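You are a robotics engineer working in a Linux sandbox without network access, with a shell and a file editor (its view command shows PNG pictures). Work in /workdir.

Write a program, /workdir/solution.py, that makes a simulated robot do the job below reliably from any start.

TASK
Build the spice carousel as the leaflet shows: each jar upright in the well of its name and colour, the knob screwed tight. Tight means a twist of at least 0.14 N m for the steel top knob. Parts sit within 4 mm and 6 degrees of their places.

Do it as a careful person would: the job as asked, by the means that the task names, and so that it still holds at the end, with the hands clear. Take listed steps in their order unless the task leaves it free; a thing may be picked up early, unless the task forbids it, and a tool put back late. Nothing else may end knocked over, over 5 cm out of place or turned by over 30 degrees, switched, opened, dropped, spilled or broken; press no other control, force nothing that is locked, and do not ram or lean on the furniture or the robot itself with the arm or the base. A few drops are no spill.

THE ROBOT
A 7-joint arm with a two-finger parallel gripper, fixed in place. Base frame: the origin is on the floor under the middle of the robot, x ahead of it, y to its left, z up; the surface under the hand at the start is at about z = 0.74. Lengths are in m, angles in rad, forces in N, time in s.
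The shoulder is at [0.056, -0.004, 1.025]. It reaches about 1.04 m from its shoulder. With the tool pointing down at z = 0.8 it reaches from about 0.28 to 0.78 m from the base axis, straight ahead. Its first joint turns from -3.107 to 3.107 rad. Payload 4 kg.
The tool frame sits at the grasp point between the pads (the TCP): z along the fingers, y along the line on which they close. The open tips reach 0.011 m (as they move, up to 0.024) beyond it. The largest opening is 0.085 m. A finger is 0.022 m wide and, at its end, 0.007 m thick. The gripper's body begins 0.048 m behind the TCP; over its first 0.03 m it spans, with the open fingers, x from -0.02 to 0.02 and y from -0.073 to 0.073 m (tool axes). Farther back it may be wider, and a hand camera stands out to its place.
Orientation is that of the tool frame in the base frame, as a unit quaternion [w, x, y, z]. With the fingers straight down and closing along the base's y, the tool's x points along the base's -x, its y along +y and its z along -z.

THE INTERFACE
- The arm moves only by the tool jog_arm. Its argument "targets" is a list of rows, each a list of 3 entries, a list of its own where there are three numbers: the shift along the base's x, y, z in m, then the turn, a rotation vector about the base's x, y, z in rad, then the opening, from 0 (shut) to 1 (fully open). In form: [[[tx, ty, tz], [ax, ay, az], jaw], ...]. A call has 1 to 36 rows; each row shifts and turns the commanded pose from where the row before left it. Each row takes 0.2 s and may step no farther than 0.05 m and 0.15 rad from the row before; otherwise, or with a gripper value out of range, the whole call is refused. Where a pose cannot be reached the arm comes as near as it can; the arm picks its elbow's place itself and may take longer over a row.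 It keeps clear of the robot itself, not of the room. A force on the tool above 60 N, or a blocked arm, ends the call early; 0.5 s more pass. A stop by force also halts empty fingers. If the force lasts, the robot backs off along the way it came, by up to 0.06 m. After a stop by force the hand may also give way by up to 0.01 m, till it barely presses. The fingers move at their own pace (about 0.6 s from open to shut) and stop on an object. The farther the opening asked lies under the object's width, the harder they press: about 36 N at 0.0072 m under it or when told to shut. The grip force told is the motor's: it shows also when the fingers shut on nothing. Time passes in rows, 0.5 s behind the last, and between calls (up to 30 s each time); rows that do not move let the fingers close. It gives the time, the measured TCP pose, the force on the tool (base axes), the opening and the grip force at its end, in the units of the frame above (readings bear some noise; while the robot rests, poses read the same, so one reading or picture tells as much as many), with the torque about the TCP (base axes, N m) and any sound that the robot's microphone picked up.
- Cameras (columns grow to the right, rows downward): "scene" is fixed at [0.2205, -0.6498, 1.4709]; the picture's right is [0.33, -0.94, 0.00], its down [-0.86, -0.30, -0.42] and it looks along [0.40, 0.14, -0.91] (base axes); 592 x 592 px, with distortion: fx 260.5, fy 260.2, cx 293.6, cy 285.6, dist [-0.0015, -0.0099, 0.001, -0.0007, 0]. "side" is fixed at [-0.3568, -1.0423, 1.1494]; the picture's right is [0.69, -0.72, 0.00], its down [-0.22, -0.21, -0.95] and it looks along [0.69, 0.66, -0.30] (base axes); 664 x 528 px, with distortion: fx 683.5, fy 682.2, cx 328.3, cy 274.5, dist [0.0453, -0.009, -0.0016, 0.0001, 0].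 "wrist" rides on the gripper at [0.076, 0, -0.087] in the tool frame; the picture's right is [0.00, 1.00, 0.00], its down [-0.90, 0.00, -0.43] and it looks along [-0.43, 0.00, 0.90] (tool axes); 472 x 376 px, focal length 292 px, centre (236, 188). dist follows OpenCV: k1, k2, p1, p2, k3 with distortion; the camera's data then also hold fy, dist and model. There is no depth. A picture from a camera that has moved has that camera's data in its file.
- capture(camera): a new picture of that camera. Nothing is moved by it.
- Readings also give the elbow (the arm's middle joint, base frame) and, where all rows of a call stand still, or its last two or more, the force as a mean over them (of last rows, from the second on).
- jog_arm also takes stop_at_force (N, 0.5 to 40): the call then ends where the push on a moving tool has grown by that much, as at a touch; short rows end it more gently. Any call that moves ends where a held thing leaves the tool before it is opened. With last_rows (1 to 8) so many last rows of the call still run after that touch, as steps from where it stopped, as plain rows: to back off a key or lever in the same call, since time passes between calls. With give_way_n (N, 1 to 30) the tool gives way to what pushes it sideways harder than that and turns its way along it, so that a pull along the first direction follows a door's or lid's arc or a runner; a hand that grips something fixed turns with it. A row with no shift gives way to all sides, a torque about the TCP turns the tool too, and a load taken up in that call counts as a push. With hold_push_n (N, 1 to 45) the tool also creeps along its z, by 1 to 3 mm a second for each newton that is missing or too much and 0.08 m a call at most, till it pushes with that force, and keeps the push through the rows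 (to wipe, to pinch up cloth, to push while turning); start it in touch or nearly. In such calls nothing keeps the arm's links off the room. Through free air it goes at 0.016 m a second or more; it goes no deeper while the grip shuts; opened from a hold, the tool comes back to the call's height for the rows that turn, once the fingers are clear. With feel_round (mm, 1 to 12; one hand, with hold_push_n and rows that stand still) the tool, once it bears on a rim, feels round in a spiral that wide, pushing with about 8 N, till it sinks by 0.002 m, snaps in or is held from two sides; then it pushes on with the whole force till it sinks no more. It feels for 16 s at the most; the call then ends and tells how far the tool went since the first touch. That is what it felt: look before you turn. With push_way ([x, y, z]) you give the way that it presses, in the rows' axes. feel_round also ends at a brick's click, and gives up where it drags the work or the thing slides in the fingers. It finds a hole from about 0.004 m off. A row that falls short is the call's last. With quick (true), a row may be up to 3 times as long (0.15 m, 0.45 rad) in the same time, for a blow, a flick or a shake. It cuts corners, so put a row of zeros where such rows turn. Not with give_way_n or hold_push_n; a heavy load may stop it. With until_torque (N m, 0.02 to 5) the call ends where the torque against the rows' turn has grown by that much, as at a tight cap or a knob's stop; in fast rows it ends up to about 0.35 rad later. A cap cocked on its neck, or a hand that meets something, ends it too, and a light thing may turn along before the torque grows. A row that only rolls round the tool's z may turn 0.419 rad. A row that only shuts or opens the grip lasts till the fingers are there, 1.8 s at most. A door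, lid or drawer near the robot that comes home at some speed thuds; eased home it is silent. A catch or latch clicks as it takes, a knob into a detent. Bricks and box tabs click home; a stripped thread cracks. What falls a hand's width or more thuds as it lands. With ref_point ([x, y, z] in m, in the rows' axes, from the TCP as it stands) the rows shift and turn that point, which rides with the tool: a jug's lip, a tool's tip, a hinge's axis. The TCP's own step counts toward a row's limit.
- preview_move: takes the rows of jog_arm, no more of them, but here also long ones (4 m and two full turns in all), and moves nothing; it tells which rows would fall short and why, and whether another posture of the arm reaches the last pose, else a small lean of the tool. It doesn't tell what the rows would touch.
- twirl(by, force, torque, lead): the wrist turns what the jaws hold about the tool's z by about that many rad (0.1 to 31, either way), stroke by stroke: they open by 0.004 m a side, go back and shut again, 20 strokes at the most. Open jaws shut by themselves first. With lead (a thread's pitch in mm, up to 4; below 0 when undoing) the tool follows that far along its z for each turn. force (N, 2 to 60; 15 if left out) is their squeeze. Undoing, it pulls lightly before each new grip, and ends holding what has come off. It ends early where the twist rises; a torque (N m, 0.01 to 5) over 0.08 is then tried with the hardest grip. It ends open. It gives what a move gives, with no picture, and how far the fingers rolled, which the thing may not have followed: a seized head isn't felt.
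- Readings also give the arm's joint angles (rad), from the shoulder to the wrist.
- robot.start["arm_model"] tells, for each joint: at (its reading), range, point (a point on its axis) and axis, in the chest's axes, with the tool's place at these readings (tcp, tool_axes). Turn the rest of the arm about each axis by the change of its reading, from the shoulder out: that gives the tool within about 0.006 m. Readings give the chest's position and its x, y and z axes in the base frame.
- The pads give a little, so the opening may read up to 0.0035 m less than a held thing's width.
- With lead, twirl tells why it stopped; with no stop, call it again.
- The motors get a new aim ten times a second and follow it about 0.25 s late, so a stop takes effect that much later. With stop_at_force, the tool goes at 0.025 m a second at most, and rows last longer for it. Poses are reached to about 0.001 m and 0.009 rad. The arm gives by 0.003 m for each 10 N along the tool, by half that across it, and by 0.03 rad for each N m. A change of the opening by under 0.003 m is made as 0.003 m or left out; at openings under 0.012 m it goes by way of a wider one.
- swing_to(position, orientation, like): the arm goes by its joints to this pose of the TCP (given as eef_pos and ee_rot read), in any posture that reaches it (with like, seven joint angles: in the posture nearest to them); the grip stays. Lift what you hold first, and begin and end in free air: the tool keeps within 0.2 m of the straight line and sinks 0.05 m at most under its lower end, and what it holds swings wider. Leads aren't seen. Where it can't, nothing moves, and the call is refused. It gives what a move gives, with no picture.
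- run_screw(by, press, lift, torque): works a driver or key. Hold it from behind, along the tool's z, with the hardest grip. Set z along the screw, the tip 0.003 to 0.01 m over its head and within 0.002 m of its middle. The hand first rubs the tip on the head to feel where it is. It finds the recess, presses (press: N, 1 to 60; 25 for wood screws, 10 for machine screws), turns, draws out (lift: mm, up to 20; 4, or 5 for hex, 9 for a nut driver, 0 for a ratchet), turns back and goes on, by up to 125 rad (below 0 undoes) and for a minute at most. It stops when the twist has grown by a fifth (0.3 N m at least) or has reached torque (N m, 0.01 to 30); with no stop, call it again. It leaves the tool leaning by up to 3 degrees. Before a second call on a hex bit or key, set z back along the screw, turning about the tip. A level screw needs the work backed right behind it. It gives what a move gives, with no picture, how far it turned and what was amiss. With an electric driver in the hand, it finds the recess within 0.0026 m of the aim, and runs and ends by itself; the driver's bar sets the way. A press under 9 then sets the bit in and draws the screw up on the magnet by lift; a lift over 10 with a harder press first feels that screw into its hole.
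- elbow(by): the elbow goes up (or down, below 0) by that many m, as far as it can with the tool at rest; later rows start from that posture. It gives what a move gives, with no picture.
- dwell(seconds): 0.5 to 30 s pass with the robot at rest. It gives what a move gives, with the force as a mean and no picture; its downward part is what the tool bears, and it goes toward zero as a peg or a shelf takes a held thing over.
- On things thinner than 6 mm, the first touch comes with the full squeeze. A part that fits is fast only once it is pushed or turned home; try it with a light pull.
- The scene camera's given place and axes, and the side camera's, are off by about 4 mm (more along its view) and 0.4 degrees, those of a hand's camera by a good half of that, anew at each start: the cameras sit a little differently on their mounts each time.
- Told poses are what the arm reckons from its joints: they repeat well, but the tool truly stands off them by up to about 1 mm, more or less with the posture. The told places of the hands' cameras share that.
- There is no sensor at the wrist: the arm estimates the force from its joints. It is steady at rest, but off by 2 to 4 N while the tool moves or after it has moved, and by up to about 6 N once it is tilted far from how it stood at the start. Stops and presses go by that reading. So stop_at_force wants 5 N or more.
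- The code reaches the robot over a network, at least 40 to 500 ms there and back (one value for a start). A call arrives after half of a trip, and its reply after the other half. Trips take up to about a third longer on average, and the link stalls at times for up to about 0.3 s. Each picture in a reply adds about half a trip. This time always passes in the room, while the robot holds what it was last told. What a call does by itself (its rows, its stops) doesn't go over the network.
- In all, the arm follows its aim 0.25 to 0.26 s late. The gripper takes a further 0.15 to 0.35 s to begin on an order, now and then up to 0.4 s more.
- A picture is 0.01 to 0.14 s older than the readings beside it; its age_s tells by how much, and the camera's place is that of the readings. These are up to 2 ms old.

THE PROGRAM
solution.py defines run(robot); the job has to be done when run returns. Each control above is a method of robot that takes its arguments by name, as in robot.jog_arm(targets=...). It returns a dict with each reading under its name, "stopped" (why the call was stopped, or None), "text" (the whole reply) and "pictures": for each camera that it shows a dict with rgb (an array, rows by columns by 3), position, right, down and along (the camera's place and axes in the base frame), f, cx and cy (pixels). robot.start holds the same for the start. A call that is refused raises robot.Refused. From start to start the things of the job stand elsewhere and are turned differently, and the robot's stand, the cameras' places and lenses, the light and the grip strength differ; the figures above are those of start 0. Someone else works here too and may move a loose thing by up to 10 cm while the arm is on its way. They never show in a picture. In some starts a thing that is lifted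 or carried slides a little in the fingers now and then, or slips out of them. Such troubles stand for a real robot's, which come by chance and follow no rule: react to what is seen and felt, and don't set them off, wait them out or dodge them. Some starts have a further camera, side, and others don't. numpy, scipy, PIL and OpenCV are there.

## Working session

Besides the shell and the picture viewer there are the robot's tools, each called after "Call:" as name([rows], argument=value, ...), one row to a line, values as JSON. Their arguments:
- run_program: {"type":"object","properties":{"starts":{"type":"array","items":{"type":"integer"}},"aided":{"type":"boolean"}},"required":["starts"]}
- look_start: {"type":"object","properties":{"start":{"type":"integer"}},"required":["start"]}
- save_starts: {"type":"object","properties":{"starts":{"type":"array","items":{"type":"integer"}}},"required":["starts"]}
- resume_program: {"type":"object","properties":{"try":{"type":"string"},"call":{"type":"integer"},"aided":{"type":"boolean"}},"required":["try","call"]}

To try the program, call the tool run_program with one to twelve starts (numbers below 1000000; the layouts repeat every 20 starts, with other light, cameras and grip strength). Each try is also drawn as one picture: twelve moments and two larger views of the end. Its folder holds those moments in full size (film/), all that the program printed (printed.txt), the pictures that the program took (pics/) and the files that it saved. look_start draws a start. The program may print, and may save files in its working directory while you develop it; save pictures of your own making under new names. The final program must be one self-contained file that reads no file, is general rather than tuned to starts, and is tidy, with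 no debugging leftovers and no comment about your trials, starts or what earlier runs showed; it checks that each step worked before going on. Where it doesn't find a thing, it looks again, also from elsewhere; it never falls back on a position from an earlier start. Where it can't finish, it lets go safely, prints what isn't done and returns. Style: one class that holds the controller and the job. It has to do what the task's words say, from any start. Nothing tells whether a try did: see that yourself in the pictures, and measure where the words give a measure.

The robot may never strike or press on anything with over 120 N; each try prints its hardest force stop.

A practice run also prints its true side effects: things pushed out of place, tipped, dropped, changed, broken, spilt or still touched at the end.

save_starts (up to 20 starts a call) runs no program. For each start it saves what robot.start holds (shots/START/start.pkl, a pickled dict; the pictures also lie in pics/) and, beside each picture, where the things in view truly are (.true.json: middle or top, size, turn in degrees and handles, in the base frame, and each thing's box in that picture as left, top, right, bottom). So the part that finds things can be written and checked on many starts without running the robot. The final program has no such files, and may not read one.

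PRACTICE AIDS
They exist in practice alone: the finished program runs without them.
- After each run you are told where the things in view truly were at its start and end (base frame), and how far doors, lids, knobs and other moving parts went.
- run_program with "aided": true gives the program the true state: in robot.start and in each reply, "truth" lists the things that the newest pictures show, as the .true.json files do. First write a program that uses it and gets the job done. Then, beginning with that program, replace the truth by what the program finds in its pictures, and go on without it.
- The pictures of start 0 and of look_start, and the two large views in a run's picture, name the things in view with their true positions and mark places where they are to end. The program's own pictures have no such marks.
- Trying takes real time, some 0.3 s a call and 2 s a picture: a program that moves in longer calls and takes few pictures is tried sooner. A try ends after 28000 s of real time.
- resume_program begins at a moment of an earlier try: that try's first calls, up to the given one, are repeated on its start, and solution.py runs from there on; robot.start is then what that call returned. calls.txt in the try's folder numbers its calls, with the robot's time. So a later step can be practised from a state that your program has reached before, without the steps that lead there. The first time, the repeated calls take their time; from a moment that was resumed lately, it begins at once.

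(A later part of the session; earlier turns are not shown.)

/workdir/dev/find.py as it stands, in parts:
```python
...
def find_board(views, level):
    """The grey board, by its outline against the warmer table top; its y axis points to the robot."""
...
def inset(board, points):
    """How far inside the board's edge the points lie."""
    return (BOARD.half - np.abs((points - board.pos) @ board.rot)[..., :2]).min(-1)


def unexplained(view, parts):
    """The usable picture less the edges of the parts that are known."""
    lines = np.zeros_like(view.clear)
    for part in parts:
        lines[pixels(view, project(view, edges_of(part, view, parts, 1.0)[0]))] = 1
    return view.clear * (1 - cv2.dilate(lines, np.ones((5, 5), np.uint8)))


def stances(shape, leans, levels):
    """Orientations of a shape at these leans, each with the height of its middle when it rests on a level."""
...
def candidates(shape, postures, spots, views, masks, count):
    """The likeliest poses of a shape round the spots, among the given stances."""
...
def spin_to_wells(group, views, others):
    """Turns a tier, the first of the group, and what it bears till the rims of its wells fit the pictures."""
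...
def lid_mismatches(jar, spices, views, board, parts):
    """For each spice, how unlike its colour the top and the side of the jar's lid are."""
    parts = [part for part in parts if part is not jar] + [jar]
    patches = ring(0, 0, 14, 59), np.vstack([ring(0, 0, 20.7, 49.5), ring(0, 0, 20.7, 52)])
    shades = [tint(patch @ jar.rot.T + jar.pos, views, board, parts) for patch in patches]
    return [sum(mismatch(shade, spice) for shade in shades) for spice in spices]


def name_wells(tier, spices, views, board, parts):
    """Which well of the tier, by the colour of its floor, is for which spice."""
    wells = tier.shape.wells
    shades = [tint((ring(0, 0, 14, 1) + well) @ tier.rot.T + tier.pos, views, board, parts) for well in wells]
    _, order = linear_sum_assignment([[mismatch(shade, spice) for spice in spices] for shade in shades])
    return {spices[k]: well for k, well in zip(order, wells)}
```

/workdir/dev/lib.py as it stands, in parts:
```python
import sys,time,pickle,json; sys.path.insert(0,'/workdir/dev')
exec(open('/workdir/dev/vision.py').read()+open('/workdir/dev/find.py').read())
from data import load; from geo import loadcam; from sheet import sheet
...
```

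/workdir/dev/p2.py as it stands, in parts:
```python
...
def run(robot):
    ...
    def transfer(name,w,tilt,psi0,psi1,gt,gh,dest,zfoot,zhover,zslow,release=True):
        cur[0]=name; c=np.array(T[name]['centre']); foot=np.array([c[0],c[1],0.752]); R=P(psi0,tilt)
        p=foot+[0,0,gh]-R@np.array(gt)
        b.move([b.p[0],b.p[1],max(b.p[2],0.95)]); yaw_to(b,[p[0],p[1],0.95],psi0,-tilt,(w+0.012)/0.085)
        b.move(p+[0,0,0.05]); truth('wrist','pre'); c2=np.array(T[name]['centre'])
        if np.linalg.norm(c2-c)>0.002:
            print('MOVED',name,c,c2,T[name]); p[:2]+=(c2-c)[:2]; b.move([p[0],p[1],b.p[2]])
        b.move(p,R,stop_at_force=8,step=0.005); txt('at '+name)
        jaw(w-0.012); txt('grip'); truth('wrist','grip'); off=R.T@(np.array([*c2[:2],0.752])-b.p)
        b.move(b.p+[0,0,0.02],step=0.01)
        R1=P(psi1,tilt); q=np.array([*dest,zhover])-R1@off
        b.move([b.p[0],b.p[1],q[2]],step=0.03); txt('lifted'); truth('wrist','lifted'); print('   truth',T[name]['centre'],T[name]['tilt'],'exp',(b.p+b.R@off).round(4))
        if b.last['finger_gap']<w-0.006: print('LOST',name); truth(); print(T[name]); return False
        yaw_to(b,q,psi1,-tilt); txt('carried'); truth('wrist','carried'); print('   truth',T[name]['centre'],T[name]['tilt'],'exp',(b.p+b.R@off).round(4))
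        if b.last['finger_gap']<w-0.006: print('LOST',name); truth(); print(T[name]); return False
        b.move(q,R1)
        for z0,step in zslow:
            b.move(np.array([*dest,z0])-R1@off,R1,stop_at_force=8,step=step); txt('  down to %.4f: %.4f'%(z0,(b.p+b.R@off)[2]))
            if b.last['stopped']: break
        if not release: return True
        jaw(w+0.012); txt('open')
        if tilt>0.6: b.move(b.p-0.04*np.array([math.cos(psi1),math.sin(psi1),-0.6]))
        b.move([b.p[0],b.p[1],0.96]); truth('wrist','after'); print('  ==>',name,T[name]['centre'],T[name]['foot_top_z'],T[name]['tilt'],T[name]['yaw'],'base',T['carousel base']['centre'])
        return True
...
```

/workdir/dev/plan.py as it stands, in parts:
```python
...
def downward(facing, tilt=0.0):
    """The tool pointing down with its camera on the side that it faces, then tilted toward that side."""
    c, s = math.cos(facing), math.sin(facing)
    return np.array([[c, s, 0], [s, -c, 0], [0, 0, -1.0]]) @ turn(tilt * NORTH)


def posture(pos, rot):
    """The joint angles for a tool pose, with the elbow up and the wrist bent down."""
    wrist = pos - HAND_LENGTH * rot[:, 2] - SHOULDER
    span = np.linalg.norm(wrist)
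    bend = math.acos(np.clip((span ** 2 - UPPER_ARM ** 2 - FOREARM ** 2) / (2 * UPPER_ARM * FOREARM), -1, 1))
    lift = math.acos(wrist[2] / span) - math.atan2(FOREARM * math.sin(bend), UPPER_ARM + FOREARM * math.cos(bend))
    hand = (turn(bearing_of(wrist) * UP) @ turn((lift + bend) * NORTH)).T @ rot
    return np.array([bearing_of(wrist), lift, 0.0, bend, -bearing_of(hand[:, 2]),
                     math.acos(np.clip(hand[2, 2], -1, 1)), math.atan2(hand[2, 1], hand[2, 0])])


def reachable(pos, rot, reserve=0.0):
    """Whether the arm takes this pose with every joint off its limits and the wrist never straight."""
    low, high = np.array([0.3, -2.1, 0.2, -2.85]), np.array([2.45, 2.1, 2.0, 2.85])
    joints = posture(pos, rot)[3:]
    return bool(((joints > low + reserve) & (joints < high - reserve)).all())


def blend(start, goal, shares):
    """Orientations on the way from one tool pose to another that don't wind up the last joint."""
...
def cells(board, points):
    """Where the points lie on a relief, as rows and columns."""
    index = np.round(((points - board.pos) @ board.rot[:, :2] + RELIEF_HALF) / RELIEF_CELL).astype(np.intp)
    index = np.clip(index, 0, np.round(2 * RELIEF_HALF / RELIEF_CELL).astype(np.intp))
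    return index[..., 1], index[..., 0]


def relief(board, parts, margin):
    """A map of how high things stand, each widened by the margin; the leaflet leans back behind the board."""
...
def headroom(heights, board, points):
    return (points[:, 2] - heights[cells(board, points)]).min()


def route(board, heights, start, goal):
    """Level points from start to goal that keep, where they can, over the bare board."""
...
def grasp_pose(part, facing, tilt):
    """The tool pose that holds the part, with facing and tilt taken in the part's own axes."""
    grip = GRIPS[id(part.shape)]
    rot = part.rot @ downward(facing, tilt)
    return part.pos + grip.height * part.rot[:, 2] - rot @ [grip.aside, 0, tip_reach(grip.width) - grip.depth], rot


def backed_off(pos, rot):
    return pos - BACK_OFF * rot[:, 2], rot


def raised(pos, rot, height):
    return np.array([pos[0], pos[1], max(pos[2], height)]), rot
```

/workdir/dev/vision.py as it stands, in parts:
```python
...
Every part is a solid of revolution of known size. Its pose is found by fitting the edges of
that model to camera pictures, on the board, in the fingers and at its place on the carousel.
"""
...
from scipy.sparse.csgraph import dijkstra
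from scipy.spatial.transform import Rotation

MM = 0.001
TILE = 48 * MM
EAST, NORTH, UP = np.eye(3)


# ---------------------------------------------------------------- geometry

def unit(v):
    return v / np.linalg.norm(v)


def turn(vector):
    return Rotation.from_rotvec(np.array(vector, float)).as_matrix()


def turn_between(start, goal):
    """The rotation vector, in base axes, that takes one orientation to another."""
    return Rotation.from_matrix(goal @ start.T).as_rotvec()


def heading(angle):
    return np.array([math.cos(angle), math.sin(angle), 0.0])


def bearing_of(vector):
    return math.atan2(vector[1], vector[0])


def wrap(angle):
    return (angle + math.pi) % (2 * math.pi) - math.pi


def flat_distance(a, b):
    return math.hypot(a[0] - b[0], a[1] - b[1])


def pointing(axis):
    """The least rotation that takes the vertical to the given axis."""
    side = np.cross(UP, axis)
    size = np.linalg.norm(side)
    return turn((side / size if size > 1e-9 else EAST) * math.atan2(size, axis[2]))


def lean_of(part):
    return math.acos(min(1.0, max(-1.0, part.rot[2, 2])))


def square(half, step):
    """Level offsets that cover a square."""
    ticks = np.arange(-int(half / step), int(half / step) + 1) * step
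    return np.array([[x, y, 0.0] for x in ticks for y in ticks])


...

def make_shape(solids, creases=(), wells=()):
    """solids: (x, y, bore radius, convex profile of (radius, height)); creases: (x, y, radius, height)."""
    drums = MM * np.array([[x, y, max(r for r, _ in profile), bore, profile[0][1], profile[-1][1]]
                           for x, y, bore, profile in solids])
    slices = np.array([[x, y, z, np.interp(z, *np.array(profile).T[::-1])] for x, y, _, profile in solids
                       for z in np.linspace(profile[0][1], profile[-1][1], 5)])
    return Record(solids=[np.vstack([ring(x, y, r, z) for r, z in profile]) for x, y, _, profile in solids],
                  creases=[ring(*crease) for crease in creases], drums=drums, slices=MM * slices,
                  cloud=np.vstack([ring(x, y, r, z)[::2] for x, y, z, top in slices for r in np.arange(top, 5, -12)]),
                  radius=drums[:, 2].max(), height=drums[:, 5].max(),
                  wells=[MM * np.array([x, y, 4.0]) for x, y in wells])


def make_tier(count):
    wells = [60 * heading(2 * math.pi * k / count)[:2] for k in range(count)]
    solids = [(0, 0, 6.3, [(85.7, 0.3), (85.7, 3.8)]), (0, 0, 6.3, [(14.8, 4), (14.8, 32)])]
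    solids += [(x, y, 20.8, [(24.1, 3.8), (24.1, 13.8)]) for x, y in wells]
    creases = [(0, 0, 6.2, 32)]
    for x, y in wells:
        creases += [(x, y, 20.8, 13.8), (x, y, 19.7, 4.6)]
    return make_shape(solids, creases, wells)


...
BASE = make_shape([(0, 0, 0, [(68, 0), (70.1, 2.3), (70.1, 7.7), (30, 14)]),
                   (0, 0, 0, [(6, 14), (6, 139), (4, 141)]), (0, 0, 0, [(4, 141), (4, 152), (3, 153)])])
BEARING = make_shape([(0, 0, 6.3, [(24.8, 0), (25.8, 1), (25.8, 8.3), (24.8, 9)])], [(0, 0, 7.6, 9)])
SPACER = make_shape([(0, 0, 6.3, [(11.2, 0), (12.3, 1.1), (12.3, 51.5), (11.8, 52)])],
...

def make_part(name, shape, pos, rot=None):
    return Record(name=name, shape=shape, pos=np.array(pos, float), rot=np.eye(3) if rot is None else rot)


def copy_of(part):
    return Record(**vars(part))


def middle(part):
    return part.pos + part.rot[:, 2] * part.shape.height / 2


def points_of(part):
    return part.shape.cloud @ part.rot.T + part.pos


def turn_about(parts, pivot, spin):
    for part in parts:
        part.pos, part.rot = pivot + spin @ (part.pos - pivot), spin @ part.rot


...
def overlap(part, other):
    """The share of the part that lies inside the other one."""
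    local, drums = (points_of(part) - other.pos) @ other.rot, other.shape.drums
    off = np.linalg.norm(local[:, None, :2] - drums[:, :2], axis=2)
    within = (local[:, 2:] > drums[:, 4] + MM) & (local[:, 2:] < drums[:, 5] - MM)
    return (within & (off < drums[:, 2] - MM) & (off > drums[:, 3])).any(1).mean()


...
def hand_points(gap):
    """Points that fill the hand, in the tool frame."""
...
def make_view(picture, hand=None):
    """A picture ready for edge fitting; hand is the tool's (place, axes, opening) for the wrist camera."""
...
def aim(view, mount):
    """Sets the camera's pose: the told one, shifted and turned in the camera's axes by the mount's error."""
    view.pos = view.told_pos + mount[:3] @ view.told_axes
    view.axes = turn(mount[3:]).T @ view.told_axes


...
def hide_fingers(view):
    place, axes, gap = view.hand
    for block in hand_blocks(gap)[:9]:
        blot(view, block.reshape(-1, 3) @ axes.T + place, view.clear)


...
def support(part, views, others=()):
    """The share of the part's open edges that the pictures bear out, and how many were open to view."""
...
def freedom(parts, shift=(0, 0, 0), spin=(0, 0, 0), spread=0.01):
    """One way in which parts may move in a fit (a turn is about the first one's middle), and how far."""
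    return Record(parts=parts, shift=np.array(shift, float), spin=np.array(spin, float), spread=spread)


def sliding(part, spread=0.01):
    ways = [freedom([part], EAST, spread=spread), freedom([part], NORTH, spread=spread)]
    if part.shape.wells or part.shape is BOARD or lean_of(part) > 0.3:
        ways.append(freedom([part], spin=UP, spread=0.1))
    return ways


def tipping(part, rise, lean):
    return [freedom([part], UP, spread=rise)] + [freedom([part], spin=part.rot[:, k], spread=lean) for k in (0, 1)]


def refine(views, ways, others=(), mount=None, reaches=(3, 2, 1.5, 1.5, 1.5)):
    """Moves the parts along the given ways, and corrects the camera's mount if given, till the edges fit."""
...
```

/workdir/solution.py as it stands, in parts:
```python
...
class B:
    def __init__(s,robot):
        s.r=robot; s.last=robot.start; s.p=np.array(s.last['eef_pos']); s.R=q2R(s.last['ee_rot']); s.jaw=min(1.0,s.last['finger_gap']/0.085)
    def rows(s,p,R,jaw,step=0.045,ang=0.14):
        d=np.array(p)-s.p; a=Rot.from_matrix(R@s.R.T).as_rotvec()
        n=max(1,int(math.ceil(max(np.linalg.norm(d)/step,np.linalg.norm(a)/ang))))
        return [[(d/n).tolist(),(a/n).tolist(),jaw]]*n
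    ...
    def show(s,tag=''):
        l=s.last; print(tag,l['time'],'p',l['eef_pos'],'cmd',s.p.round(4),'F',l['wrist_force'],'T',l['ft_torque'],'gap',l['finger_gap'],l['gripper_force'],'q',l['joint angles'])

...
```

```bash
cd /workdir; python - <<'EOF'
s=open('dev/vision.py').read()
s=s.replace("from scipy.spatial.transform","from scipy.spatial import cKDTree\nfrom scipy.spatial.transform")
old=s[s.index("MM = 0.001\n"):s.index("# ---------------------------------------------------------------- geometry")]
new='''MM = 0.001
EAST, NORTH, UP = np.eye(3)

# The robot.
SHOULDER = np.array([0.06, 0.0, 1.025])
UPPER_ARM, FOREARM, HAND_LENGTH = 0.4208, 0.3143, 0.3095
CAMERA, CAMERA_SLANT = np.array([0.076, 0.0, -0.087]), 0.44
FULL_OPENING = 85 * MM

# The work place. The leaflet stands somewhere behind the board and leans back.
TABLE_TOP, BOARD_THICKNESS = 0.74, 12 * MM
LEAFLET_GAP, LEAFLET_SLOPE, LEAFLET_HEIGHT = 12 * MM, 2.8, 0.29

# The leaflet: its steps, each tier's spices (the first faces the front) and heights over the base's foot.
SPICES = {"walnut tier": ("chili", "cayenne", "turmeric", "sumac", "pepper"),
          "bamboo tier": ("thyme", "juniper", "salt", "clove")}
STEPS = (("bearing",), ("walnut tier",), SPICES["walnut tier"], ("spacer",), ("bamboo tier",),
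         SPICES["bamboo tier"], ("knob",))
SEATS = {"bearing": 14 * MM, "walnut tier": 23 * MM, "spacer": 55 * MM, "bamboo tier": 107 * MM, "knob": 140 * MM}
WELL_DEPTH, THREAD_LENGTH, THREAD_PITCH_MM, KNOB_TORQUE = 10 * MM, 8 * MM, 1.25, 0.2
COLOURS = {"chili": (0.90, 0.35, 0.32), "cayenne": (1.08, 0.62, 0.28), "turmeric": (1.06, 0.93, 0.38),
           "sumac": (0.68, 0.45, 0.82), "pepper": (0.33, 0.31, 0.32), "thyme": (0.45, 0.70, 0.38),
           "juniper": (0.41, 0.53, 0.94), "salt": (1.03, 1.05, 1.09), "clove": (0.64, 0.44, 0.31)}

# Moving: margins, and lengths of one row.
PLAY, BACK_OFF, CARRY_GAP = 12 * MM, 45 * MM, 20 * MM
FREE_PACE, CARRY_PACE, GUARDED_PACE, TOUCH_PACE = 45 * MM, 15 * MM, 5 * MM, 1.5 * MM
TOUCH_FORCE = 8
RELIEF_HALF, RELIEF_CELL = np.array([0.8, 0.5]), 2 * MM

# Seeing: the share of a part's edges that must show for it to be found, or to be still in its place.
FOUND, IN_PLACE = 0.52, 0.35
TILE = 48 * MM


'''
s=s.replace(old,new)
s=s.replace("def make_shape(solids, creases=(), wells=()):","def make_shape(solids, creases=(), grip=None, wells=()):")
s=s.replace("radius=drums[:, 2].max(), height=drums[:, 5].max(),","radius=drums[:, 2].max(), height=drums[:, 5].max(), grip=grip,")
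s=s.replace('''def make_tier(count):''','''def make_grip(width, height, depth, tilts, aside=0):
    """The part's axis at this height lies between the pads, depth behind their tips and aside from their middle."""
    return Record(width=MM * width, height=MM * height, depth=MM * depth, aside=MM * aside, tilts=tilts)


def make_tier(count):''')
s=s.replace("return make_shape(solids, creases, wells)","return make_shape(solids, creases, make_grip(30, 25, 11, (0, 0.3, 0.6, 0.87, 1.0)), wells)")
old=s[s.index("BEARING = make_shape("):s.index("def make_part(")]
new='''SLIM_TILTS = (0, 0.2, -0.2, 0.4, -0.4, 0.65, -0.65, 0.9, 1.15)
BEARING = make_shape([(0, 0, 6.3, [(24.8, 0), (25.8, 1), (25.8, 8.3), (24.8, 9)])], [(0, 0, 7.6, 9)],
                     make_grip(52, 1.2, 0, (0.87, 1.0, 0.6, 0.3), aside=-11))
SPACER = make_shape([(0, 0, 6.3, [(11.2, 0), (12.3, 1.1), (12.3, 51.5), (11.8, 52)])],
                    [(0, 0, 6.5, 51.5), (0, 0, 6.5, 0.5)], make_grip(25, 41, 5, SLIM_TILTS))
KNOB = make_shape([(0, 0, 0, [(11.8, 17), (14.8, 25.5), (15, 43.5), (12, 48.3)]),
                   (0, 0, 0, [(11, 0), (11.9, 0.9), (11.8, 17)])], [(0, 0, 12, 48.3)],
                  make_grip(30, 35, 7, SLIM_TILTS))
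JAR = make_shape([(0, 0, 0, [(18.5, 0), (19.7, 1.5), (19.9, 56), (18.4, 58)])], [], make_grip(40, 49, 12, SLIM_TILTS))
WALNUT, BAMBOO, BARE_TIER = make_tier(5), make_tier(4), make_tier(0)
SHAPES = {"base": BASE, "walnut tier": WALNUT, "bamboo tier": BAMBOO, **dict.fromkeys(COLOURS, JAR),
          "spacer": SPACER, "bearing": BEARING, "knob": KNOB}


'''
s=s.replace(old,new)
open('dev/vision.py','w').write(s)
s=open('dev/plan.py').read().replace("grip = GRIPS[id(part.shape)]","grip = part.shape.grip"); open('dev/plan.py','w').write(s)
EOF
cat > dev/job.py <<'EOF'


# ---------------------------------------------------------------- the job

class CarouselBuilder:
    """Drives the robot through the leaflet's steps. A step that fails raises RuntimeError and is done anew."""

    def __init__(self, robot):
        self.robot = robot
        self.mount = np.zeros(6)
        self.board = None
        self.parts = {}
        self.built = ["base"]
        self.held = None
        self.last_seen = None
        self.note(robot.start)
        self.opening = FULL_OPENING

    # ------------------------------------------------------------ moving

    def note(self, reply):
        """Takes in the readings of a reply; a held part rides with the tool."""
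        self.pos, self.gap = np.array(reply["eef_pos"], float), reply["finger_gap"]
        self.rot = Rotation.from_quat(np.roll(reply["ee_rot"], -1)).as_matrix()
        self.joints, self.stopped = np.array(reply["joint angles"], float), reply.get("stopped") or ""
        if self.held:
            part = self.held.part
            part.pos, part.rot = self.pos + self.rot @ self.held.offset, self.rot @ self.held.axes
            if "left the tool" in self.stopped or self.gap < part.shape.grip.width - 6 * MM:
                self.held, self.last_seen = None, middle(part)
                raise RuntimeError(f"the {part.name} slipped out of the fingers")

    def follow(self, poses, pace=FREE_PACE, guarded=False):
        """Moves the tool through the poses. A guarded move may end at a touch; any other has to arrive."""
        rows, (pos, rot) = [], (self.pos, self.rot)
        for next_pos, next_rot in poses:
            shift, spin = next_pos - pos, turn_between(rot, next_rot)
            count = int(max(np.linalg.norm(shift) / pace, np.linalg.norm(spin) / (0.08 if self.held else 0.14))) + 1
            rows += [[(shift / count).tolist(), (spin / count).tolist(), self.opening / FULL_OPENING]] * count
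            pos, rot = next_pos, next_rot
        guard = {"stop_at_force": TOUCH_FORCE} if guarded else {}
        for first in range(0, len(rows), 36):
            self.note(self.robot.jog_arm(targets=rows[first:first + 36], **guard))
            if self.stopped:
                break
        arrived = np.linalg.norm(pos - self.pos) < 8 * MM and np.linalg.norm(turn_between(self.rot, rot)) < 0.05
        if not guarded and (self.stopped or not arrived):
            raise RuntimeError(f"the hand didn't get to {pos.round(3)}: {self.stopped or 'it fell short'}")

    def set_opening(self, opening):
        self.opening = min(opening, FULL_OPENING)
        self.note(self.robot.jog_arm(targets=[[[0, 0, 0], [0, 0, 0], self.opening / FULL_OPENING]] * 3))

    def travel_height(self):
        """A height of the TCP at which the empty hand passes over everything on the board."""
        tops = [points_of(part)[:, 2].max() for part in self.parts.values()]
        return max(tops + [TABLE_TOP + BOARD_THICKNESS + BASE.height]) + 45 * MM

    def travel(self, pos, rot):
        """Takes the hand up, across and down to a pose, straightening the arm first if its joints have drifted."""
        start, goal = raised(self.pos, self.rot, self.travel_height()), raised(pos, rot, self.travel_height())
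        if start[0][2] > self.pos[2] + 5 * MM:
            self.follow([start])
        if not reachable(*start) or np.abs(self.joints - posture(*start)).max() > 0.6:
            self.straighten_arm()
            start = self.pos, self.rot
        winding = np.abs(posture(*goal) - posture(*start))[4:].max()
        shares = np.linspace(0, 1, 2 + int(max(np.linalg.norm(goal[0] - start[0]) / 0.08, winding / 0.24)))[1:]
        across = zip(start[0] + shares[:, None] * (goal[0] - start[0]), blend(start, goal, shares))
        self.follow([*across, (pos, rot)])

    def straighten_arm(self):
        """Swings the arm into its plain posture, high up and near the robot."""
        facing = bearing_of(self.pos - SHOULDER)
        pos, rot = SHOULDER + 0.42 * heading(facing) + 0.02 * UP, downward(facing)
        self.note(self.robot.swing_to(position=pos.tolist(), like=posture(pos, rot).tolist(),
                                      orientation=np.roll(Rotation.from_matrix(rot).as_quat(), 1).tolist()))

    # ------------------------------------------------------------ looking

    def look(self):
        picture = self.robot.capture(camera="wrist")["pictures"]["wrist"]
        view = make_view(picture, (self.pos, self.rot, self.gap))
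        aim(view, self.mount)
        hide_fingers(view)
        return view

    def tour(self, stations):
        """Pictures from those of the poses that the hand can take."""
        self.opening, views = FULL_OPENING, []
        heights = relief(self.board, self.parts.values(), 10 * MM)
        for pos, rot in stations:
            if reachable(pos, rot, 0.05) and self.hand_room(heights, pos, rot, FULL_OPENING) > 15 * MM:
                self.travel(pos, rot)
                views.append(self.look())
        return views

    def stations_over(self, places):
        """Poses from which the camera looks straight down on these places, given in the board's axes."""
        rot = downward(bearing_of(-self.board.rot[:, 1]), CAMERA_SLANT)
        return [(self.board.pos + self.board.rot @ [x, y, 0.36] - rot @ CAMERA, rot) for x, y in places]

    def stations_round(self, target):
        """Poses from which the camera looks at the target from several sides."""
        stations = []
        for side, tilt in ((-1.9, 0), (-1.1, 0.8), (0, 0), (1.1, 0.8), (1.9, 0)):
            rot = downward(bearing_of(target - SHOULDER) + side, tilt)
            sight = rot @ [0.15 - math.sin(CAMERA_SLANT), 0, math.cos(CAMERA_SLANT)]
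            eye_height = self.travel_height() + (rot @ CAMERA)[2]
            stations.append((target + sight * (eye_height - target[2]) / sight[2] - rot @ CAMERA, rot))
        return stations

    def tiles(self, least_inset, most_inset=1.0):
        """The middles of the search tiles that lie so far inside the board's edge."""
        spots = square(0.7, TILE) @ self.board.rot.T + self.board.pos
        depths = inset(self.board, spots)
        return spots[(depths > least_inset) & (depths <= most_inset)]

    def locate_board(self):
        """Finds the board with the fixed camera and, if that fails, with the hand's camera as well."""
        views = [make_view(self.robot.capture(camera="scene")["pictures"]["scene"])]
        aim(views[0], np.zeros(6))
        for facing in (0.0, -0.7, -1.4, 0.7, 1.4, None):
            board, contrast = find_board(views, TABLE_TOP + BOARD_THICKNESS)
            if contrast > 0.05:
                return board
            if facing is not None:
                self.travel(SHOULDER + 0.5 * heading(facing) + 0.2 * UP, downward(facing, CAMERA_SLANT))
                views.append(self.look())
        raise RuntimeError("the board is nowhere to be seen")

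    def survey(self):
        """Finds where every part is now: first where it was, then in ever less likely places and stances."""
        first = self.board is None
        if first:
            self.board = self.locate_board()
        level = self.board.pos[2]
        views = self.tour(self.stations_over([(x, 0.05) for x in np.linspace(0.4, -0.4, 6)]))
        if first:
            refine(views, sliding(self.board), reaches=(16, 10, 6, 3, 2))
            self.search(views, (0,), [level], self.tiles(0), small=False)
            views += self.tour(self.stations_round(self.board.pos))
            self.calibrate(views)
            self.search(views, (0,), [self.board.pos[2]], self.tiles(-TILE / 2))
            self.calibrate(views)
        self.confirm(views)
        self.search(views, (0,), [level], self.tiles(-TILE / 2))
        centre = self.board.pos if self.last_seen is None else np.r_[self.last_seen[:2], level + 0.02]
        if self.missing():
            views += self.tour(self.stations_round(centre))
            self.search(views, (0, math.pi / 2), [level], self.tiles(-TILE / 2))
            self.search(views[-5:], (0, 0.25, 0.55, 0.9, 1.25, math.pi / 2),
                        np.arange(level, self.travel_height() - 0.07, 10 * MM), centre + square(0.1, TILE))
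        if self.missing():
            views += self.tour(self.stations_over([(-0.55, 0.08), (-0.3, -0.08), (0, -0.08), (0.3, -0.08), (0.55, 0.08)]))
            self.search(views, (0, math.pi / 2), [level - BOARD_THICKNESS], self.tiles(-0.2, 0))
        if self.missing():
            raise RuntimeError("not to be found: " + ", ".join(self.missing()))
        self.built += [name for name in self.waiting() if self.is_seated(self.parts[name])]

    def missing(self):
        return [name for name in SHAPES if name not in self.parts]

    def others(self, name):
        return [part for part in self.parts.values() if part.name != name]

    def calibrate(self, views):
        """Fits the camera's mount and the board's height together with the places of the parts."""
        parts = list(self.parts.values())
        if parts:
            ways = [way for part in parts for way in sliding(part)] + [freedom(parts, UP, spread=2 * MM)]
            self.board.pos = self.board.pos + refine(views, ways, parts, self.mount, (6, 5, 4, 3, 2, 1.5, 1.5))[-7] * UP

    def settle(self, part, views):
        """Fits a loose part in all ways, taking it as at rest where it nearly stands or lies on a flat top."""
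        others = self.others(part.name)
        refine(views, sliding(part) + tipping(part, 5 * MM, 0.15), others, reaches=(6, 4, 3, 2, 1.5, 1.5))
        level = self.board.pos[2] - BOARD_THICKNESS * (inset(self.board, middle(part)) < 0)
        axis, lean = part.rot[:, 2], lean_of(part)
        if abs(points_of(part)[:, 2].min() - level) < 3 * MM and (lean < 0.05 or abs(lean - math.pi / 2) < 0.06):
            rest = UP if lean < 0.05 else unit(axis * [1, 1, 0])
            turn_about([part], middle(part), turn(np.cross(axis, rest)))
            part.pos = part.pos + (level - points_of(part)[:, 2].min()) * UP
            refine(views, sliding(part), others, reaches=(2, 1.5, 1.5))
        share, count = support(part, views, others)
        return share * min(1.0, count / 40)

    def confirm(self, views):
        """Keeps the parts that the pictures show at their known places, and forgets the others."""
        if "base" in self.parts and not self.fit_carousel(views):
            self.refind_carousel(views)
        exposed = self.built[self.built.index(self.top_plate()) + 1:]
        for name in list(self.parts):
            if name in exposed or name not in self.built:
                part = self.parts[name]
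                start = middle(part)
                there = self.settle(part, views) > FOUND and np.linalg.norm(middle(part) - start) < 15 * MM
                if name in exposed and not (there and self.is_seated(part)):
                    self.built.remove(name)
                if not there:
                    del self.parts[name]

    def refind_carousel(self, views):
        """Looks all over the board for the carousel, with what is on it, by its top plate."""
        stack, plate = [self.parts[name] for name in self.built], self.parts[self.top_plate()]
        outline, stance = BASE if plate.shape is BASE else BARE_TIER, (np.eye(3), middle(plate)[2])
        for guess in candidates(outline, [stance], self.tiles(-0.1), views, [view.clear for view in views], 5):
            refine(views, sliding(guess), reaches=(4, 3, 2))
            shift = guess.pos - plate.pos
            for part in stack:
                part.pos = part.pos + shift * [1, 1, 0]
            if plate.shape.wells:
                spin_to_wells(self.borne_by(plate.name), views, stack)
            if self.fit_carousel(views, FOUND):
                return
        raise RuntimeError("the carousel is not to be found")

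    def search(self, views, leans, levels, spots, small=True):
        """Looks round the spots for the missing parts, in the stances given by their leans and resting levels."""
        for outlines in ((BASE, BARE_TIER), (JAR, SPACER, BEARING, KNOB) * small):
            found = []
            for outline in outlines:
                names = [name for name in self.missing() if (BARE_TIER if name in SPICES else SHAPES[name]) is outline]
                if names:
                    masks = [unexplained(view, self.parts.values()) for view in views]
                    count = len(names) + (3 if outline.radius > 0.05 else 12) * (1 + (len(leans) > 1))
                    for guess in candidates(outline, stances(outline, leans, levels), spots, views, masks, count):
                        found += self.readings_of(guess, names, views)
            self.adopt([part for share, part in sorted(found, key=lambda item: -item[0]) if share > FOUND], views)

    def readings_of(self, guess, names, views):
        """The missing parts that a candidate may be, each fitted and with its support."""
        share = self.settle(guess, views)
        if guess.shape is not BARE_TIER:
            return [(share, guess)]
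        tiers = [make_part("", SHAPES[name], guess.pos, guess.rot) for name in names if share > IN_PLACE]
        for tier in tiers:
            spin_to_wells([tier], views, self.parts.values())
        return [(self.settle(tier, views), tier) for tier in tiers]

    def adopt(self, found, views):
        """Takes the found parts, best first, as the missing ones; jars and wells are told apart by colour."""
        taken = []
        for part in found:
            wanted = sum(SHAPES[name] is part.shape for name in self.missing())
            rivals = [*self.parts.values(), *taken]
            if (wanted > sum(one.shape is part.shape for one in taken)
                    and all(max(overlap(part, one), overlap(one, part)) < 0.08 for one in rivals)):
                taken.append(part)
        for index, part in enumerate(taken):
            part.name = f"found {index}"
        everything = [*self.parts.values(), *taken]
        jars, spices = [part for part in taken if part.shape is JAR], [n for n in self.missing() if n in COLOURS]
        if jars:
            costs = [lid_mismatches(jar, spices, views, self.board, everything) for jar in jars]
            for row, column in zip(*linear_sum_assignment(costs)):
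                jars[row].name = spices[column]
        for part in taken:
            if part.shape is not JAR:
                part.name = next(name for name, shape in SHAPES.items() if shape is part.shape)
            if part.name in SPICES:
                part.wells = name_wells(part, SPICES[part.name], views, self.board, everything)
            self.parts[part.name] = part

    def refit(self, part, view, least=IN_PLACE):
        """Fits a resting part's place to one picture, and tells whether the part is there."""
        others = self.others(part.name)
        refine([view], sliding(part, 5 * MM), others, reaches=(7, 5, 3, 2, 1.5))
        return support(part, [view], others)[0] > least

    # ------------------------------------------------------------ the carousel

    def waiting(self):
        """The parts of the leaflet's first step that isn't complete."""
        return next((todo for todo in ([name for name in step if name not in self.built] for step in STEPS) if todo), [])

    def top_plate(self):
        return [name for name in self.built if name == "base" or name in SPICES][-1]

    def borne_by(self, tier):
        return [self.parts[name] for name in (tier, *SPICES[tier]) if name in self.built]

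    def seat_of(self, name):
        """The part as it is to sit on the carousel."""
        for tier_name, spices in SPICES.items():
            if name in spices:
                tier = self.parts[tier_name]
                return make_part(name, JAR, tier.pos + tier.rot @ tier.wells[name], tier.rot)
        yaw = 0.0
        if name in SPICES:
            yaw = bearing_of(self.board.rot[:, 1]) - bearing_of(self.parts[name].wells[SPICES[name][0]])
        return make_part(name, SHAPES[name], self.parts["base"].pos + SEATS[name] * UP, turn(yaw * UP))

    def is_seated(self, part):
        return np.linalg.norm(middle(part) - middle(self.seat_of(part.name))) < 4 * MM and lean_of(part) < 0.1

    def fit_carousel(self, views, least=IN_PLACE):
        """Fits the carousel's place and the turn of its tiers, and tells whether it is where it stood."""
        stack = [self.parts[name] for name in self.built]
        for part in stack[1:]:
            seat = self.seat_of(part.name)
            part.pos, part.rot = seat.pos, turn(bearing_of(part.rot[:, 0]) * UP) if part.shape.wells else seat.rot
        ways, plate = [freedom(stack, EAST), freedom(stack, NORTH)], self.parts[self.top_plate()]
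        if plate.shape.wells:
            group = self.borne_by(plate.name)
            ways += [freedom(group, spin=UP, spread=0.1)] + [freedom(group, spin=e, spread=0.01) for e in (EAST, NORTH)]
        refine(views, ways, self.parts.values(), reaches=(7, 5, 3, 2, 1.5))
        return support(plate, views, self.parts.values())[0] > least

    # ------------------------------------------------------------ planning

    def hand_room(self, heights, pos, rot, gap):
        return headroom(heights, self.board, hand_points(gap) @ rot.T + pos)

    def holds(self, part, tilt, reliefs):
        """The facings from which the hand can come to the part and leave it, each with a cost."""
        gap, height, costs = part.shape.grip.width + PLAY, self.travel_height(), {}
        for step in range(36):
            pose = grasp_pose(part, step * math.pi / 18, tilt)
            back = backed_off(*pose)
            if pose[1][2, 2] < -0.3 and all(reachable(*one, 0.12) for one in (pose, back, raised(*back, height))):
                rooms = [min(self.hand_room(heights, *one, gap) for one in (pose, back)) for heights in reliefs]
                if rooms[0] > -1.5 * MM:
                    joints = posture(*pose)
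                    costs[step] = (sum(room < 0 for room in rooms) + 0.04 * joints[6] ** 2 + 0.1 * joints[4] ** 2
                                   + 2 * max(0, 0.6 - joints[5]) + 2 * max(0, 0.6 - joints[3]))
        return costs

    def plan(self, part, goal, upright_tool=False):
        """The best grip for taking the part to the goal: facing, tilt and how far it is spun on the way."""
        reliefs = [relief(self.board, self.others(part.name), margin * MM) for margin in (2, 5, 9)]
        options = []
        for tilt in (0,) if upright_tool else part.shape.grip.tilts:
            takes = self.holds(part, tilt, reliefs)
            leaves = self.holds(goal, tilt, reliefs) if takes else {}
            twist = turn_between(part.rot, goal.rot)[2]
            options += [(takes[a] + leaves[b] + abs(tilt) + 0.1 * abs(wrap(twist + (b - a) * math.pi / 18)), a, b, tilt)
                        for a in takes for b in leaves if a == b or not part.shape.wells]
        way = self.way(part, goal)
        for _, a, b, tilt in sorted(options)[:60]:
            start, end = grasp_pose(part, a * math.pi / 18, tilt), grasp_pose(goal, b * math.pi / 18, tilt)
            if all(reachable(*pose, 0.05) for pose in self.carry_path(part, start, end, way, reliefs[2])):
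                return Record(facing=a * math.pi / 18, tilt=tilt, spin=turn((b - a) * math.pi / 18 * UP))
        return None

    def way(self, part, goal):
        heights = relief(self.board, self.others(part.name), part.shape.radius + 10 * MM)
        return route(self.board, heights, middle(part), middle(goal))

    def carry_path(self, part, start, end, way, heights):
        """Tool poses that take a part along the way, no higher over what lies beneath than it needs."""
        centre, load = (middle(part) - start[0]) @ start[1], (points_of(part) - start[0]) @ start[1]
        body = np.vstack([hand_points(part.shape.grip.width), load])
        rots = blend(start, end, np.clip(np.linspace(0, 1.3, len(way)), 0, 1))
        places = np.array([spot - rot @ centre * [1, 1, 0] for spot, rot in zip(way, rots)])
        needs = np.array([-headroom(heights, self.board, body @ rot.T + pos) for pos, rot in zip(places, rots)])
        needs[[0, -1]] = np.maximum(needs[[0, -1]], [start[0][2], end[0][2]])
        needs = np.minimum(np.maximum.accumulate(needs), np.maximum.accumulate(needs[::-1])[::-1]) + CARRY_GAP
        poses = []
        for index in range(len(way) - 1):
            height = needs[index:index + 2].max()
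            poses += [(places[k] + height * UP, rots[k]) for k in (index, index + 1)
                      if k > index or not poses or abs(poses[-1][0][2] - height) > 2 * MM]
        return poses

    def free_spots(self, part):
        """Places on the board, near the part, with room round them."""
        heights = relief(self.board, self.others(part.name), part.shape.radius + 35 * MM)
        spots = [spot for spot in self.tiles(part.shape.radius + 15 * MM) if heights[cells(self.board, spot)] < spot[2] + MM]
        return sorted(spots, key=lambda spot: flat_distance(spot, middle(part)))[:12]

    # ------------------------------------------------------------ handling

    def pick(self, part, plan):
        """Goes to the part, checks twice on the way that it is still there, and grips it."""
        width = part.shape.grip.width
        self.opening = FULL_OPENING
        self.travel(*raised(*backed_off(*grasp_pose(part, plan.facing, plan.tilt)), self.travel_height()))
        for _ in range(2):
            if not self.refit(part, self.look()):
                self.last_seen = middle(part)
                raise RuntimeError(f"the {part.name} isn't where it was")
            pos, rot = grasp_pose(part, plan.facing, plan.tilt)
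            self.follow([backed_off(pos, rot)])
        self.set_opening(width + PLAY)
        self.follow([(pos - 8 * MM * rot[:, 2], rot)], GUARDED_PACE, guarded=True)
        if not self.stopped:
            self.follow([(pos, rot)], TOUCH_PACE, guarded=True)
        if np.linalg.norm(self.pos - pos) > 5 * MM:
            raise RuntimeError(f"the fingers met something on their way to the {part.name}")
        self.set_opening(width - PLAY)
        if not -4.5 * MM < self.gap - width < 2.5 * MM:
            self.set_opening(width + PLAY)
            raise RuntimeError(f"the fingers closed to {self.gap:.4f} m, which isn't the {part.name}")
        self.held = Record(part=part, offset=(part.pos - self.pos) @ self.rot * [1, 0, 1], axes=self.rot.T @ part.rot,
                           origin=(self.pos, self.rot))

    def refit_held(self, view):
        """Sees whether the part has slid or swung in the fingers, and goes by where it is now."""
        part, (x, y, z) = self.held.part, self.rot.T
        best, best_share = part, support(part, [view])[0] + 0.08
        for drop in (0, 4 * MM, 8 * MM, 12 * MM):
            for swing in (0, -0.15, 0.15):
                trial = copy_of(part)
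                turn_about([trial], self.pos + 12 * MM * z, turn(swing * y))
                trial.pos = trial.pos - drop * (UP - y * y[2])
                refine([view], [freedom([trial], x, spread=2 * MM), freedom([trial], z, spread=2 * MM),
                                freedom([trial], spin=y, spread=0.05)], reaches=(8, 5, 3, 2))
                share = support(trial, [view])[0] - 3 * np.linalg.norm(trial.pos - part.pos)
                if share > best_share:
                    best, best_share = trial, share
        if np.linalg.norm(best.pos - part.pos) > 2 * MM and best_share > IN_PLACE:
            part.pos, part.rot = best.pos, best.rot
            self.held.offset, self.held.axes = (part.pos - self.pos) @ self.rot, self.rot.T @ part.rot

    def tool_for(self, goal, spin):
        """The tool pose that puts the held part at the goal."""
        rot = goal.rot @ spin @ self.held.axes.T
        return goal.pos - rot @ self.held.offset, rot

    def carry(self, goal, spin):
        """Lifts the held part and brings it over the goal."""
        part = self.held.part
        self.follow([(self.pos + CARRY_GAP * UP, self.rot)], 10 * MM)
        self.refit_held(self.look())
        heights = relief(self.board, self.others(part.name), 9 * MM)
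        start = self.pos - CARRY_GAP * UP, self.rot
        resting = make_part(part.name, part.shape, part.pos - CARRY_GAP * UP, part.rot)
        self.follow(self.carry_path(resting, start, self.tool_for(goal, spin), self.way(part, goal), heights), CARRY_PACE)

    def lower(self, pos, rot, entry=0.0):
        """Sinks onto the pose till the held part bears, most gently where it enters its seat; tells how far short."""
        self.follow([raised(pos, rot, self.pos[2])], GUARDED_PACE)
        heights = [self.pos[2] - pos[2]]
        while heights[-1] > -6 * MM:
            gently = heights[-1] < 10 * MM or entry - 18 * MM < heights[-1] < entry + 10 * MM
            heights.append(heights[-1] - (TOUCH_PACE if gently else GUARDED_PACE))
        self.follow([(pos + height * UP, rot) for height in heights[1:]], guarded=True)
        if not self.stopped and self.pos[2] - pos[2] < heights[-1] + 1.2 * MM:
            raise RuntimeError(f"the {self.held.part.name} found nothing to rest on")
        return self.pos[2] - pos[2]

    def release(self):
        """Opens the fingers and takes the hand back and up."""
        if self.held:
            width, self.held = self.held.part.shape.grip.width, None
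            self.set_opening(width + PLAY)
        back = backed_off(self.pos, self.rot)
        self.follow([back], 10 * MM)
        self.opening = FULL_OPENING
        self.follow([raised(*back, self.travel_height())])

    def seat(self, name, spin):
        """Lowers the held part into its well or down the post, trying round the aim if it catches."""
        hover = self.pos[2]
        for nudge in [np.zeros(3)] * 2 + [2 * MM * heading(k * math.pi / 2) for k in range(4)]:
            view = self.look()
            self.refit_held(view)
            if name not in SPICES and not self.fit_carousel([view]):
                raise RuntimeError("the carousel isn't where it stood")
            seat = self.seat_of(name)
            seat.pos = seat.pos + nudge + THREAD_LENGTH * UP * (name == "knob")
            entry = WELL_DEPTH if name in COLOURS else self.parts["base"].pos[2] + BASE.height - seat.pos[2]
            if self.lower(*self.tool_for(seat, spin), entry) < (3 if name == "knob" else 4) * MM:
                return
            self.follow([raised(self.pos, self.rot, hover)], 10 * MM)
        raise RuntimeError(f"the {name} won't go home")

    def tighten(self):
        """Screws the knob down till it resists with the full twist."""
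        self.held = None
        for _ in range(6):
            self.note(self.robot.twirl(by=31, force=20, torque=KNOB_TORQUE, lead=THREAD_PITCH_MM))
            self.opening = self.gap
            if "torque asked" in self.stopped:
                return
        raise RuntimeError("the knob doesn't come tight")

    def stand_up(self, part):
        """Sets a part that can't go to its place from where it lies upright on a free spot."""
        for spot in self.free_spots(part):
            goal = make_part(part.name, part.shape, spot, pointing(part.rot[:, 2]).T @ part.rot)
            plan = self.plan(part, goal)
            if plan:
                self.pick(part, plan)
                self.carry(goal, plan.spin)
                self.lower(*self.tool_for(goal, plan.spin))
                return self.release()
        raise RuntimeError(f"the hand can't get at the {part.name}")

    def install(self, name):
        """Takes one part to its place on the carousel and checks that it sits there."""
        part = self.parts[name]
        plan = lean_of(part) < 0.5 and self.plan(part, self.seat_of(name), upright_tool=name == "knob")
        if not plan:
            self.stand_up(part)
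            return self.survey()
        self.pick(part, plan)
        self.carry(self.seat_of(name), plan.spin)
        self.seat(name, plan.spin)
        if name == "knob":
            self.tighten()
        self.release()
        view = self.look()
        self.built.append(name)
        if not (self.fit_carousel([view]) and self.refit(part, view) and self.is_seated(part)):
            self.last_seen = middle(part)
            raise RuntimeError(f"the {name} isn't seen in its place")

    def let_go(self):
        """Puts a held part back where it was taken, and takes the hand clear."""
        try:
            if self.held:
                pos, rot = self.held.origin
                height = self.travel_height() + self.pos[2] - points_of(self.held.part)[:, 2].min() - 25 * MM
                self.follow([raised(self.pos, self.rot, height)], CARRY_PACE)
                self.travel(*raised(pos, rot, height))
                self.lower(pos, rot)
        except (RuntimeError, self.robot.Refused) as trouble:
            print("Setback:", trouble)
        try:
            self.release()
        except (RuntimeError, self.robot.Refused) as trouble:
            print("Setback:", trouble)

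    def build(self):
        """Works through the steps; after a setback it lets go, looks afresh and goes on."""
        fruitless = 0
        while fruitless < 6:
            done = len(self.built)
            try:
                self.survey()
                if not self.waiting():
                    print("The carousel is built and the knob is tight.")
                    return
                while self.waiting():
                    post = self.parts["base"].pos
                    self.install(min(self.waiting(), key=lambda name: flat_distance(self.parts[name].pos, post)))
            except (RuntimeError, self.robot.Refused) as trouble:
                print("Setback:", trouble)
                self.let_go()
            fruitless = 0 if len(self.built) > done else fruitless + 1
        print("Not done:", ", ".join(name for step in STEPS for name in step if name not in self.built))


def run(robot):
    CarouselBuilder(robot).build()
EOF
cat > dev/dbg.py <<'EOF'


# ======== development logging (not part of the final program)
import pickle as _pk, time as _tm, traceback as _tb
_f = open('out.txt', 'w'); _LOG = []; _T = {}; _J = [None]; _now = [0.0]
def print(*a): _f.write('%6.1f ' % _now[0] + ' '.join(map(str, a)) + '\n'); _f.flush()
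np.set_printoptions(suppress=True, precision=4, linewidth=200)
_TN = {'base': 'carousel base', 'bearing': 'steel bearing', 'spacer': 'black spacer', 'knob': 'steel top knob', **{n: n + ' jar' for n in COLOURS}}
def _err(p):
    t = _T.get(_TN.get(p.name, p.name))
    if not t: return ''
    return 'err%s tilt %s/%.0f' % (((middle(p) - t['centre']) * 1000).round(1), t['tilt'], math.degrees(lean_of(p))) + (' yaw %s' % t['yaw'] if p.shape.wells else '')
class _R:
    def __init__(s, r): s._r = r; s.Refused = r.Refused; s.start = r.start; s.n = {}
    def __getattr__(s, k):
        def f(**kw):
            r = getattr(s._r, k)(**kw); j = _J[0]
            _now[0] = r.get('time', _now[0])
            if k == 'capture':
                cam = kw['camera']; s.n[cam] = s.n.get(cam, 0) + 1
                for t in r.get('truth', []):
                    o = _T.get(t['name'])
                    if o and np.linalg.norm(np.array(o['centre']) - t['centre']) > 0.004 and t['name'] != _TN.get(j._cur, j._cur): print('  TRUTH moved', t['name'], o['centre'], o['yaw'], '->', t['centre'], t['yaw'], t['tilt'])
                    _T[t['name']] = t
                _LOG.append(dict(cam=cam, k=s.n[cam], time=_now[0], where=[x.name for x in _tb.extract_stack()[-5:-1]], hand=(j.pos, j.rot, j.gap), joints=j.joints, elbow=getattr(j, 'elbow', None), mount=j.mount.copy(), built=list(j.built), held=j.held and j.held.part.name,
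                                 board=j.board and (j.board.pos, j.board.rot), parts={n: (p.pos, p.rot, getattr(p, 'wells', None)) for n, p in j.parts.items()}, truth=dict(_T)))
                _pk.dump(_LOG, open('log.pkl', 'wb'))
            elif k != 'jog_arm' or r.get('stopped') or r.get('heard'):
                print('   ', k, r.get('eef_pos'), 'F', r.get('wrist_force'), 'gap', r.get('finger_gap'), (r.get('stopped') or '')[:60], r.get('heard') or '', r.get('fingers rolled') or '')
            return r
        return f
def _wrap(name, show):
    g = getattr(CarouselBuilder, name)
    def f(s, *a, **k):
        t = _tm.process_time(); r = g(s, *a, **k); m = show(s, r, *a, **k)
        if m: print(' ', name, m, '(%.1fs)' % (_tm.process_time() - t))
        return r
    setattr(CarouselBuilder, name, f)
def _sup(s, p, v): return '%.2f/%d' % support(p, v, s.others(p.name))
_wrap('refit', lambda s, r, p, v, *a: f'{p.name} {r} {_sup(s, p, [v])} {_err(p)}')
_wrap('fit_carousel', lambda s, r, v, *a: f'{r} {_sup(s, s.parts[s.top_plate()], v)} {_err(s.parts[s.top_plate()])}')
_wrap('refit_held', lambda s, r, v: f'{_sup(s, s.held.part, [v])} off {(s.held.offset * 1000).round(1)} {_err(s.held.part)}')
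_wrap('lower', lambda s, r, *a: 'short %.1f' % (r * 1000))
_wrap('pick', lambda s, r, *a: f'gap {s.gap} q {s.joints.round(2)} nominal {posture(s.pos, s.rot).round(2)}')
_wrap('carry', lambda s, r, *a: f'q {s.joints.round(2)} nominal {posture(s.pos, s.rot).round(2)}')
_wrap('plan', lambda s, r, p, *a, **k: f'{p.name} ' + (str(r and (round(r.facing, 2), r.tilt, round(bearing_of(r.spin[:, 0]), 2)))))
_wrap('calibrate', lambda s, r, v: f'{(s.mount * 1000).round(1)} level {s.board.pos[2]:.4f}')
_wrap('confirm', lambda s, r, v: f'missing {s.missing()} built {len(s.built)} ' + ' '.join(n[:4] + _sup(s, p, v) for n, p in s.parts.items()))
_wrap('search', lambda s, r, v, leans, *a, **k: s._was != s.missing() and (setattr(s, '_was', s.missing()) or f'{len(leans)} missing {s.missing()}') or (s.missing() and f'{len(leans)} still {s.missing()}'))
_wrap('survey', lambda s, r: '; '.join(f'{n} {p.pos.round(3)} {_err(p)}' for n, p in s.parts.items() if lean_of(p) > 0.05 or (_T and np.linalg.norm(middle(p) - _T.get(_TN.get(n, n), dict(centre=middle(p)))['centre']) > 0.0022)) or 'ok')
_inst = CarouselBuilder.install
def _install(s, name):
    s._cur = name; print('INSTALL', name); return _inst(s, name)
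CarouselBuilder.install = _install; CarouselBuilder._cur = ''; CarouselBuilder._was = None
def run(robot):
    j = _J[0] = CarouselBuilder(_R(robot))
    try: j.build()
    except Exception: print(_tb.format_exc()); raise
EOF
cat > dev/mk.sh <<'EOF'
#!/bin/bash
cd /workdir; cat dev/vision.py dev/find.py dev/plan.py dev/job.py "$@" > solution.py; python -m py_compile solution.py && wc -l solution.py
EOF
chmod +x dev/mk.sh; dev/mk.sh dev/dbg.py; python -m pyflakes solution.py 2>&1 | head
```

```text
1288 solution.py
python3.13: No module named pyflakes
```

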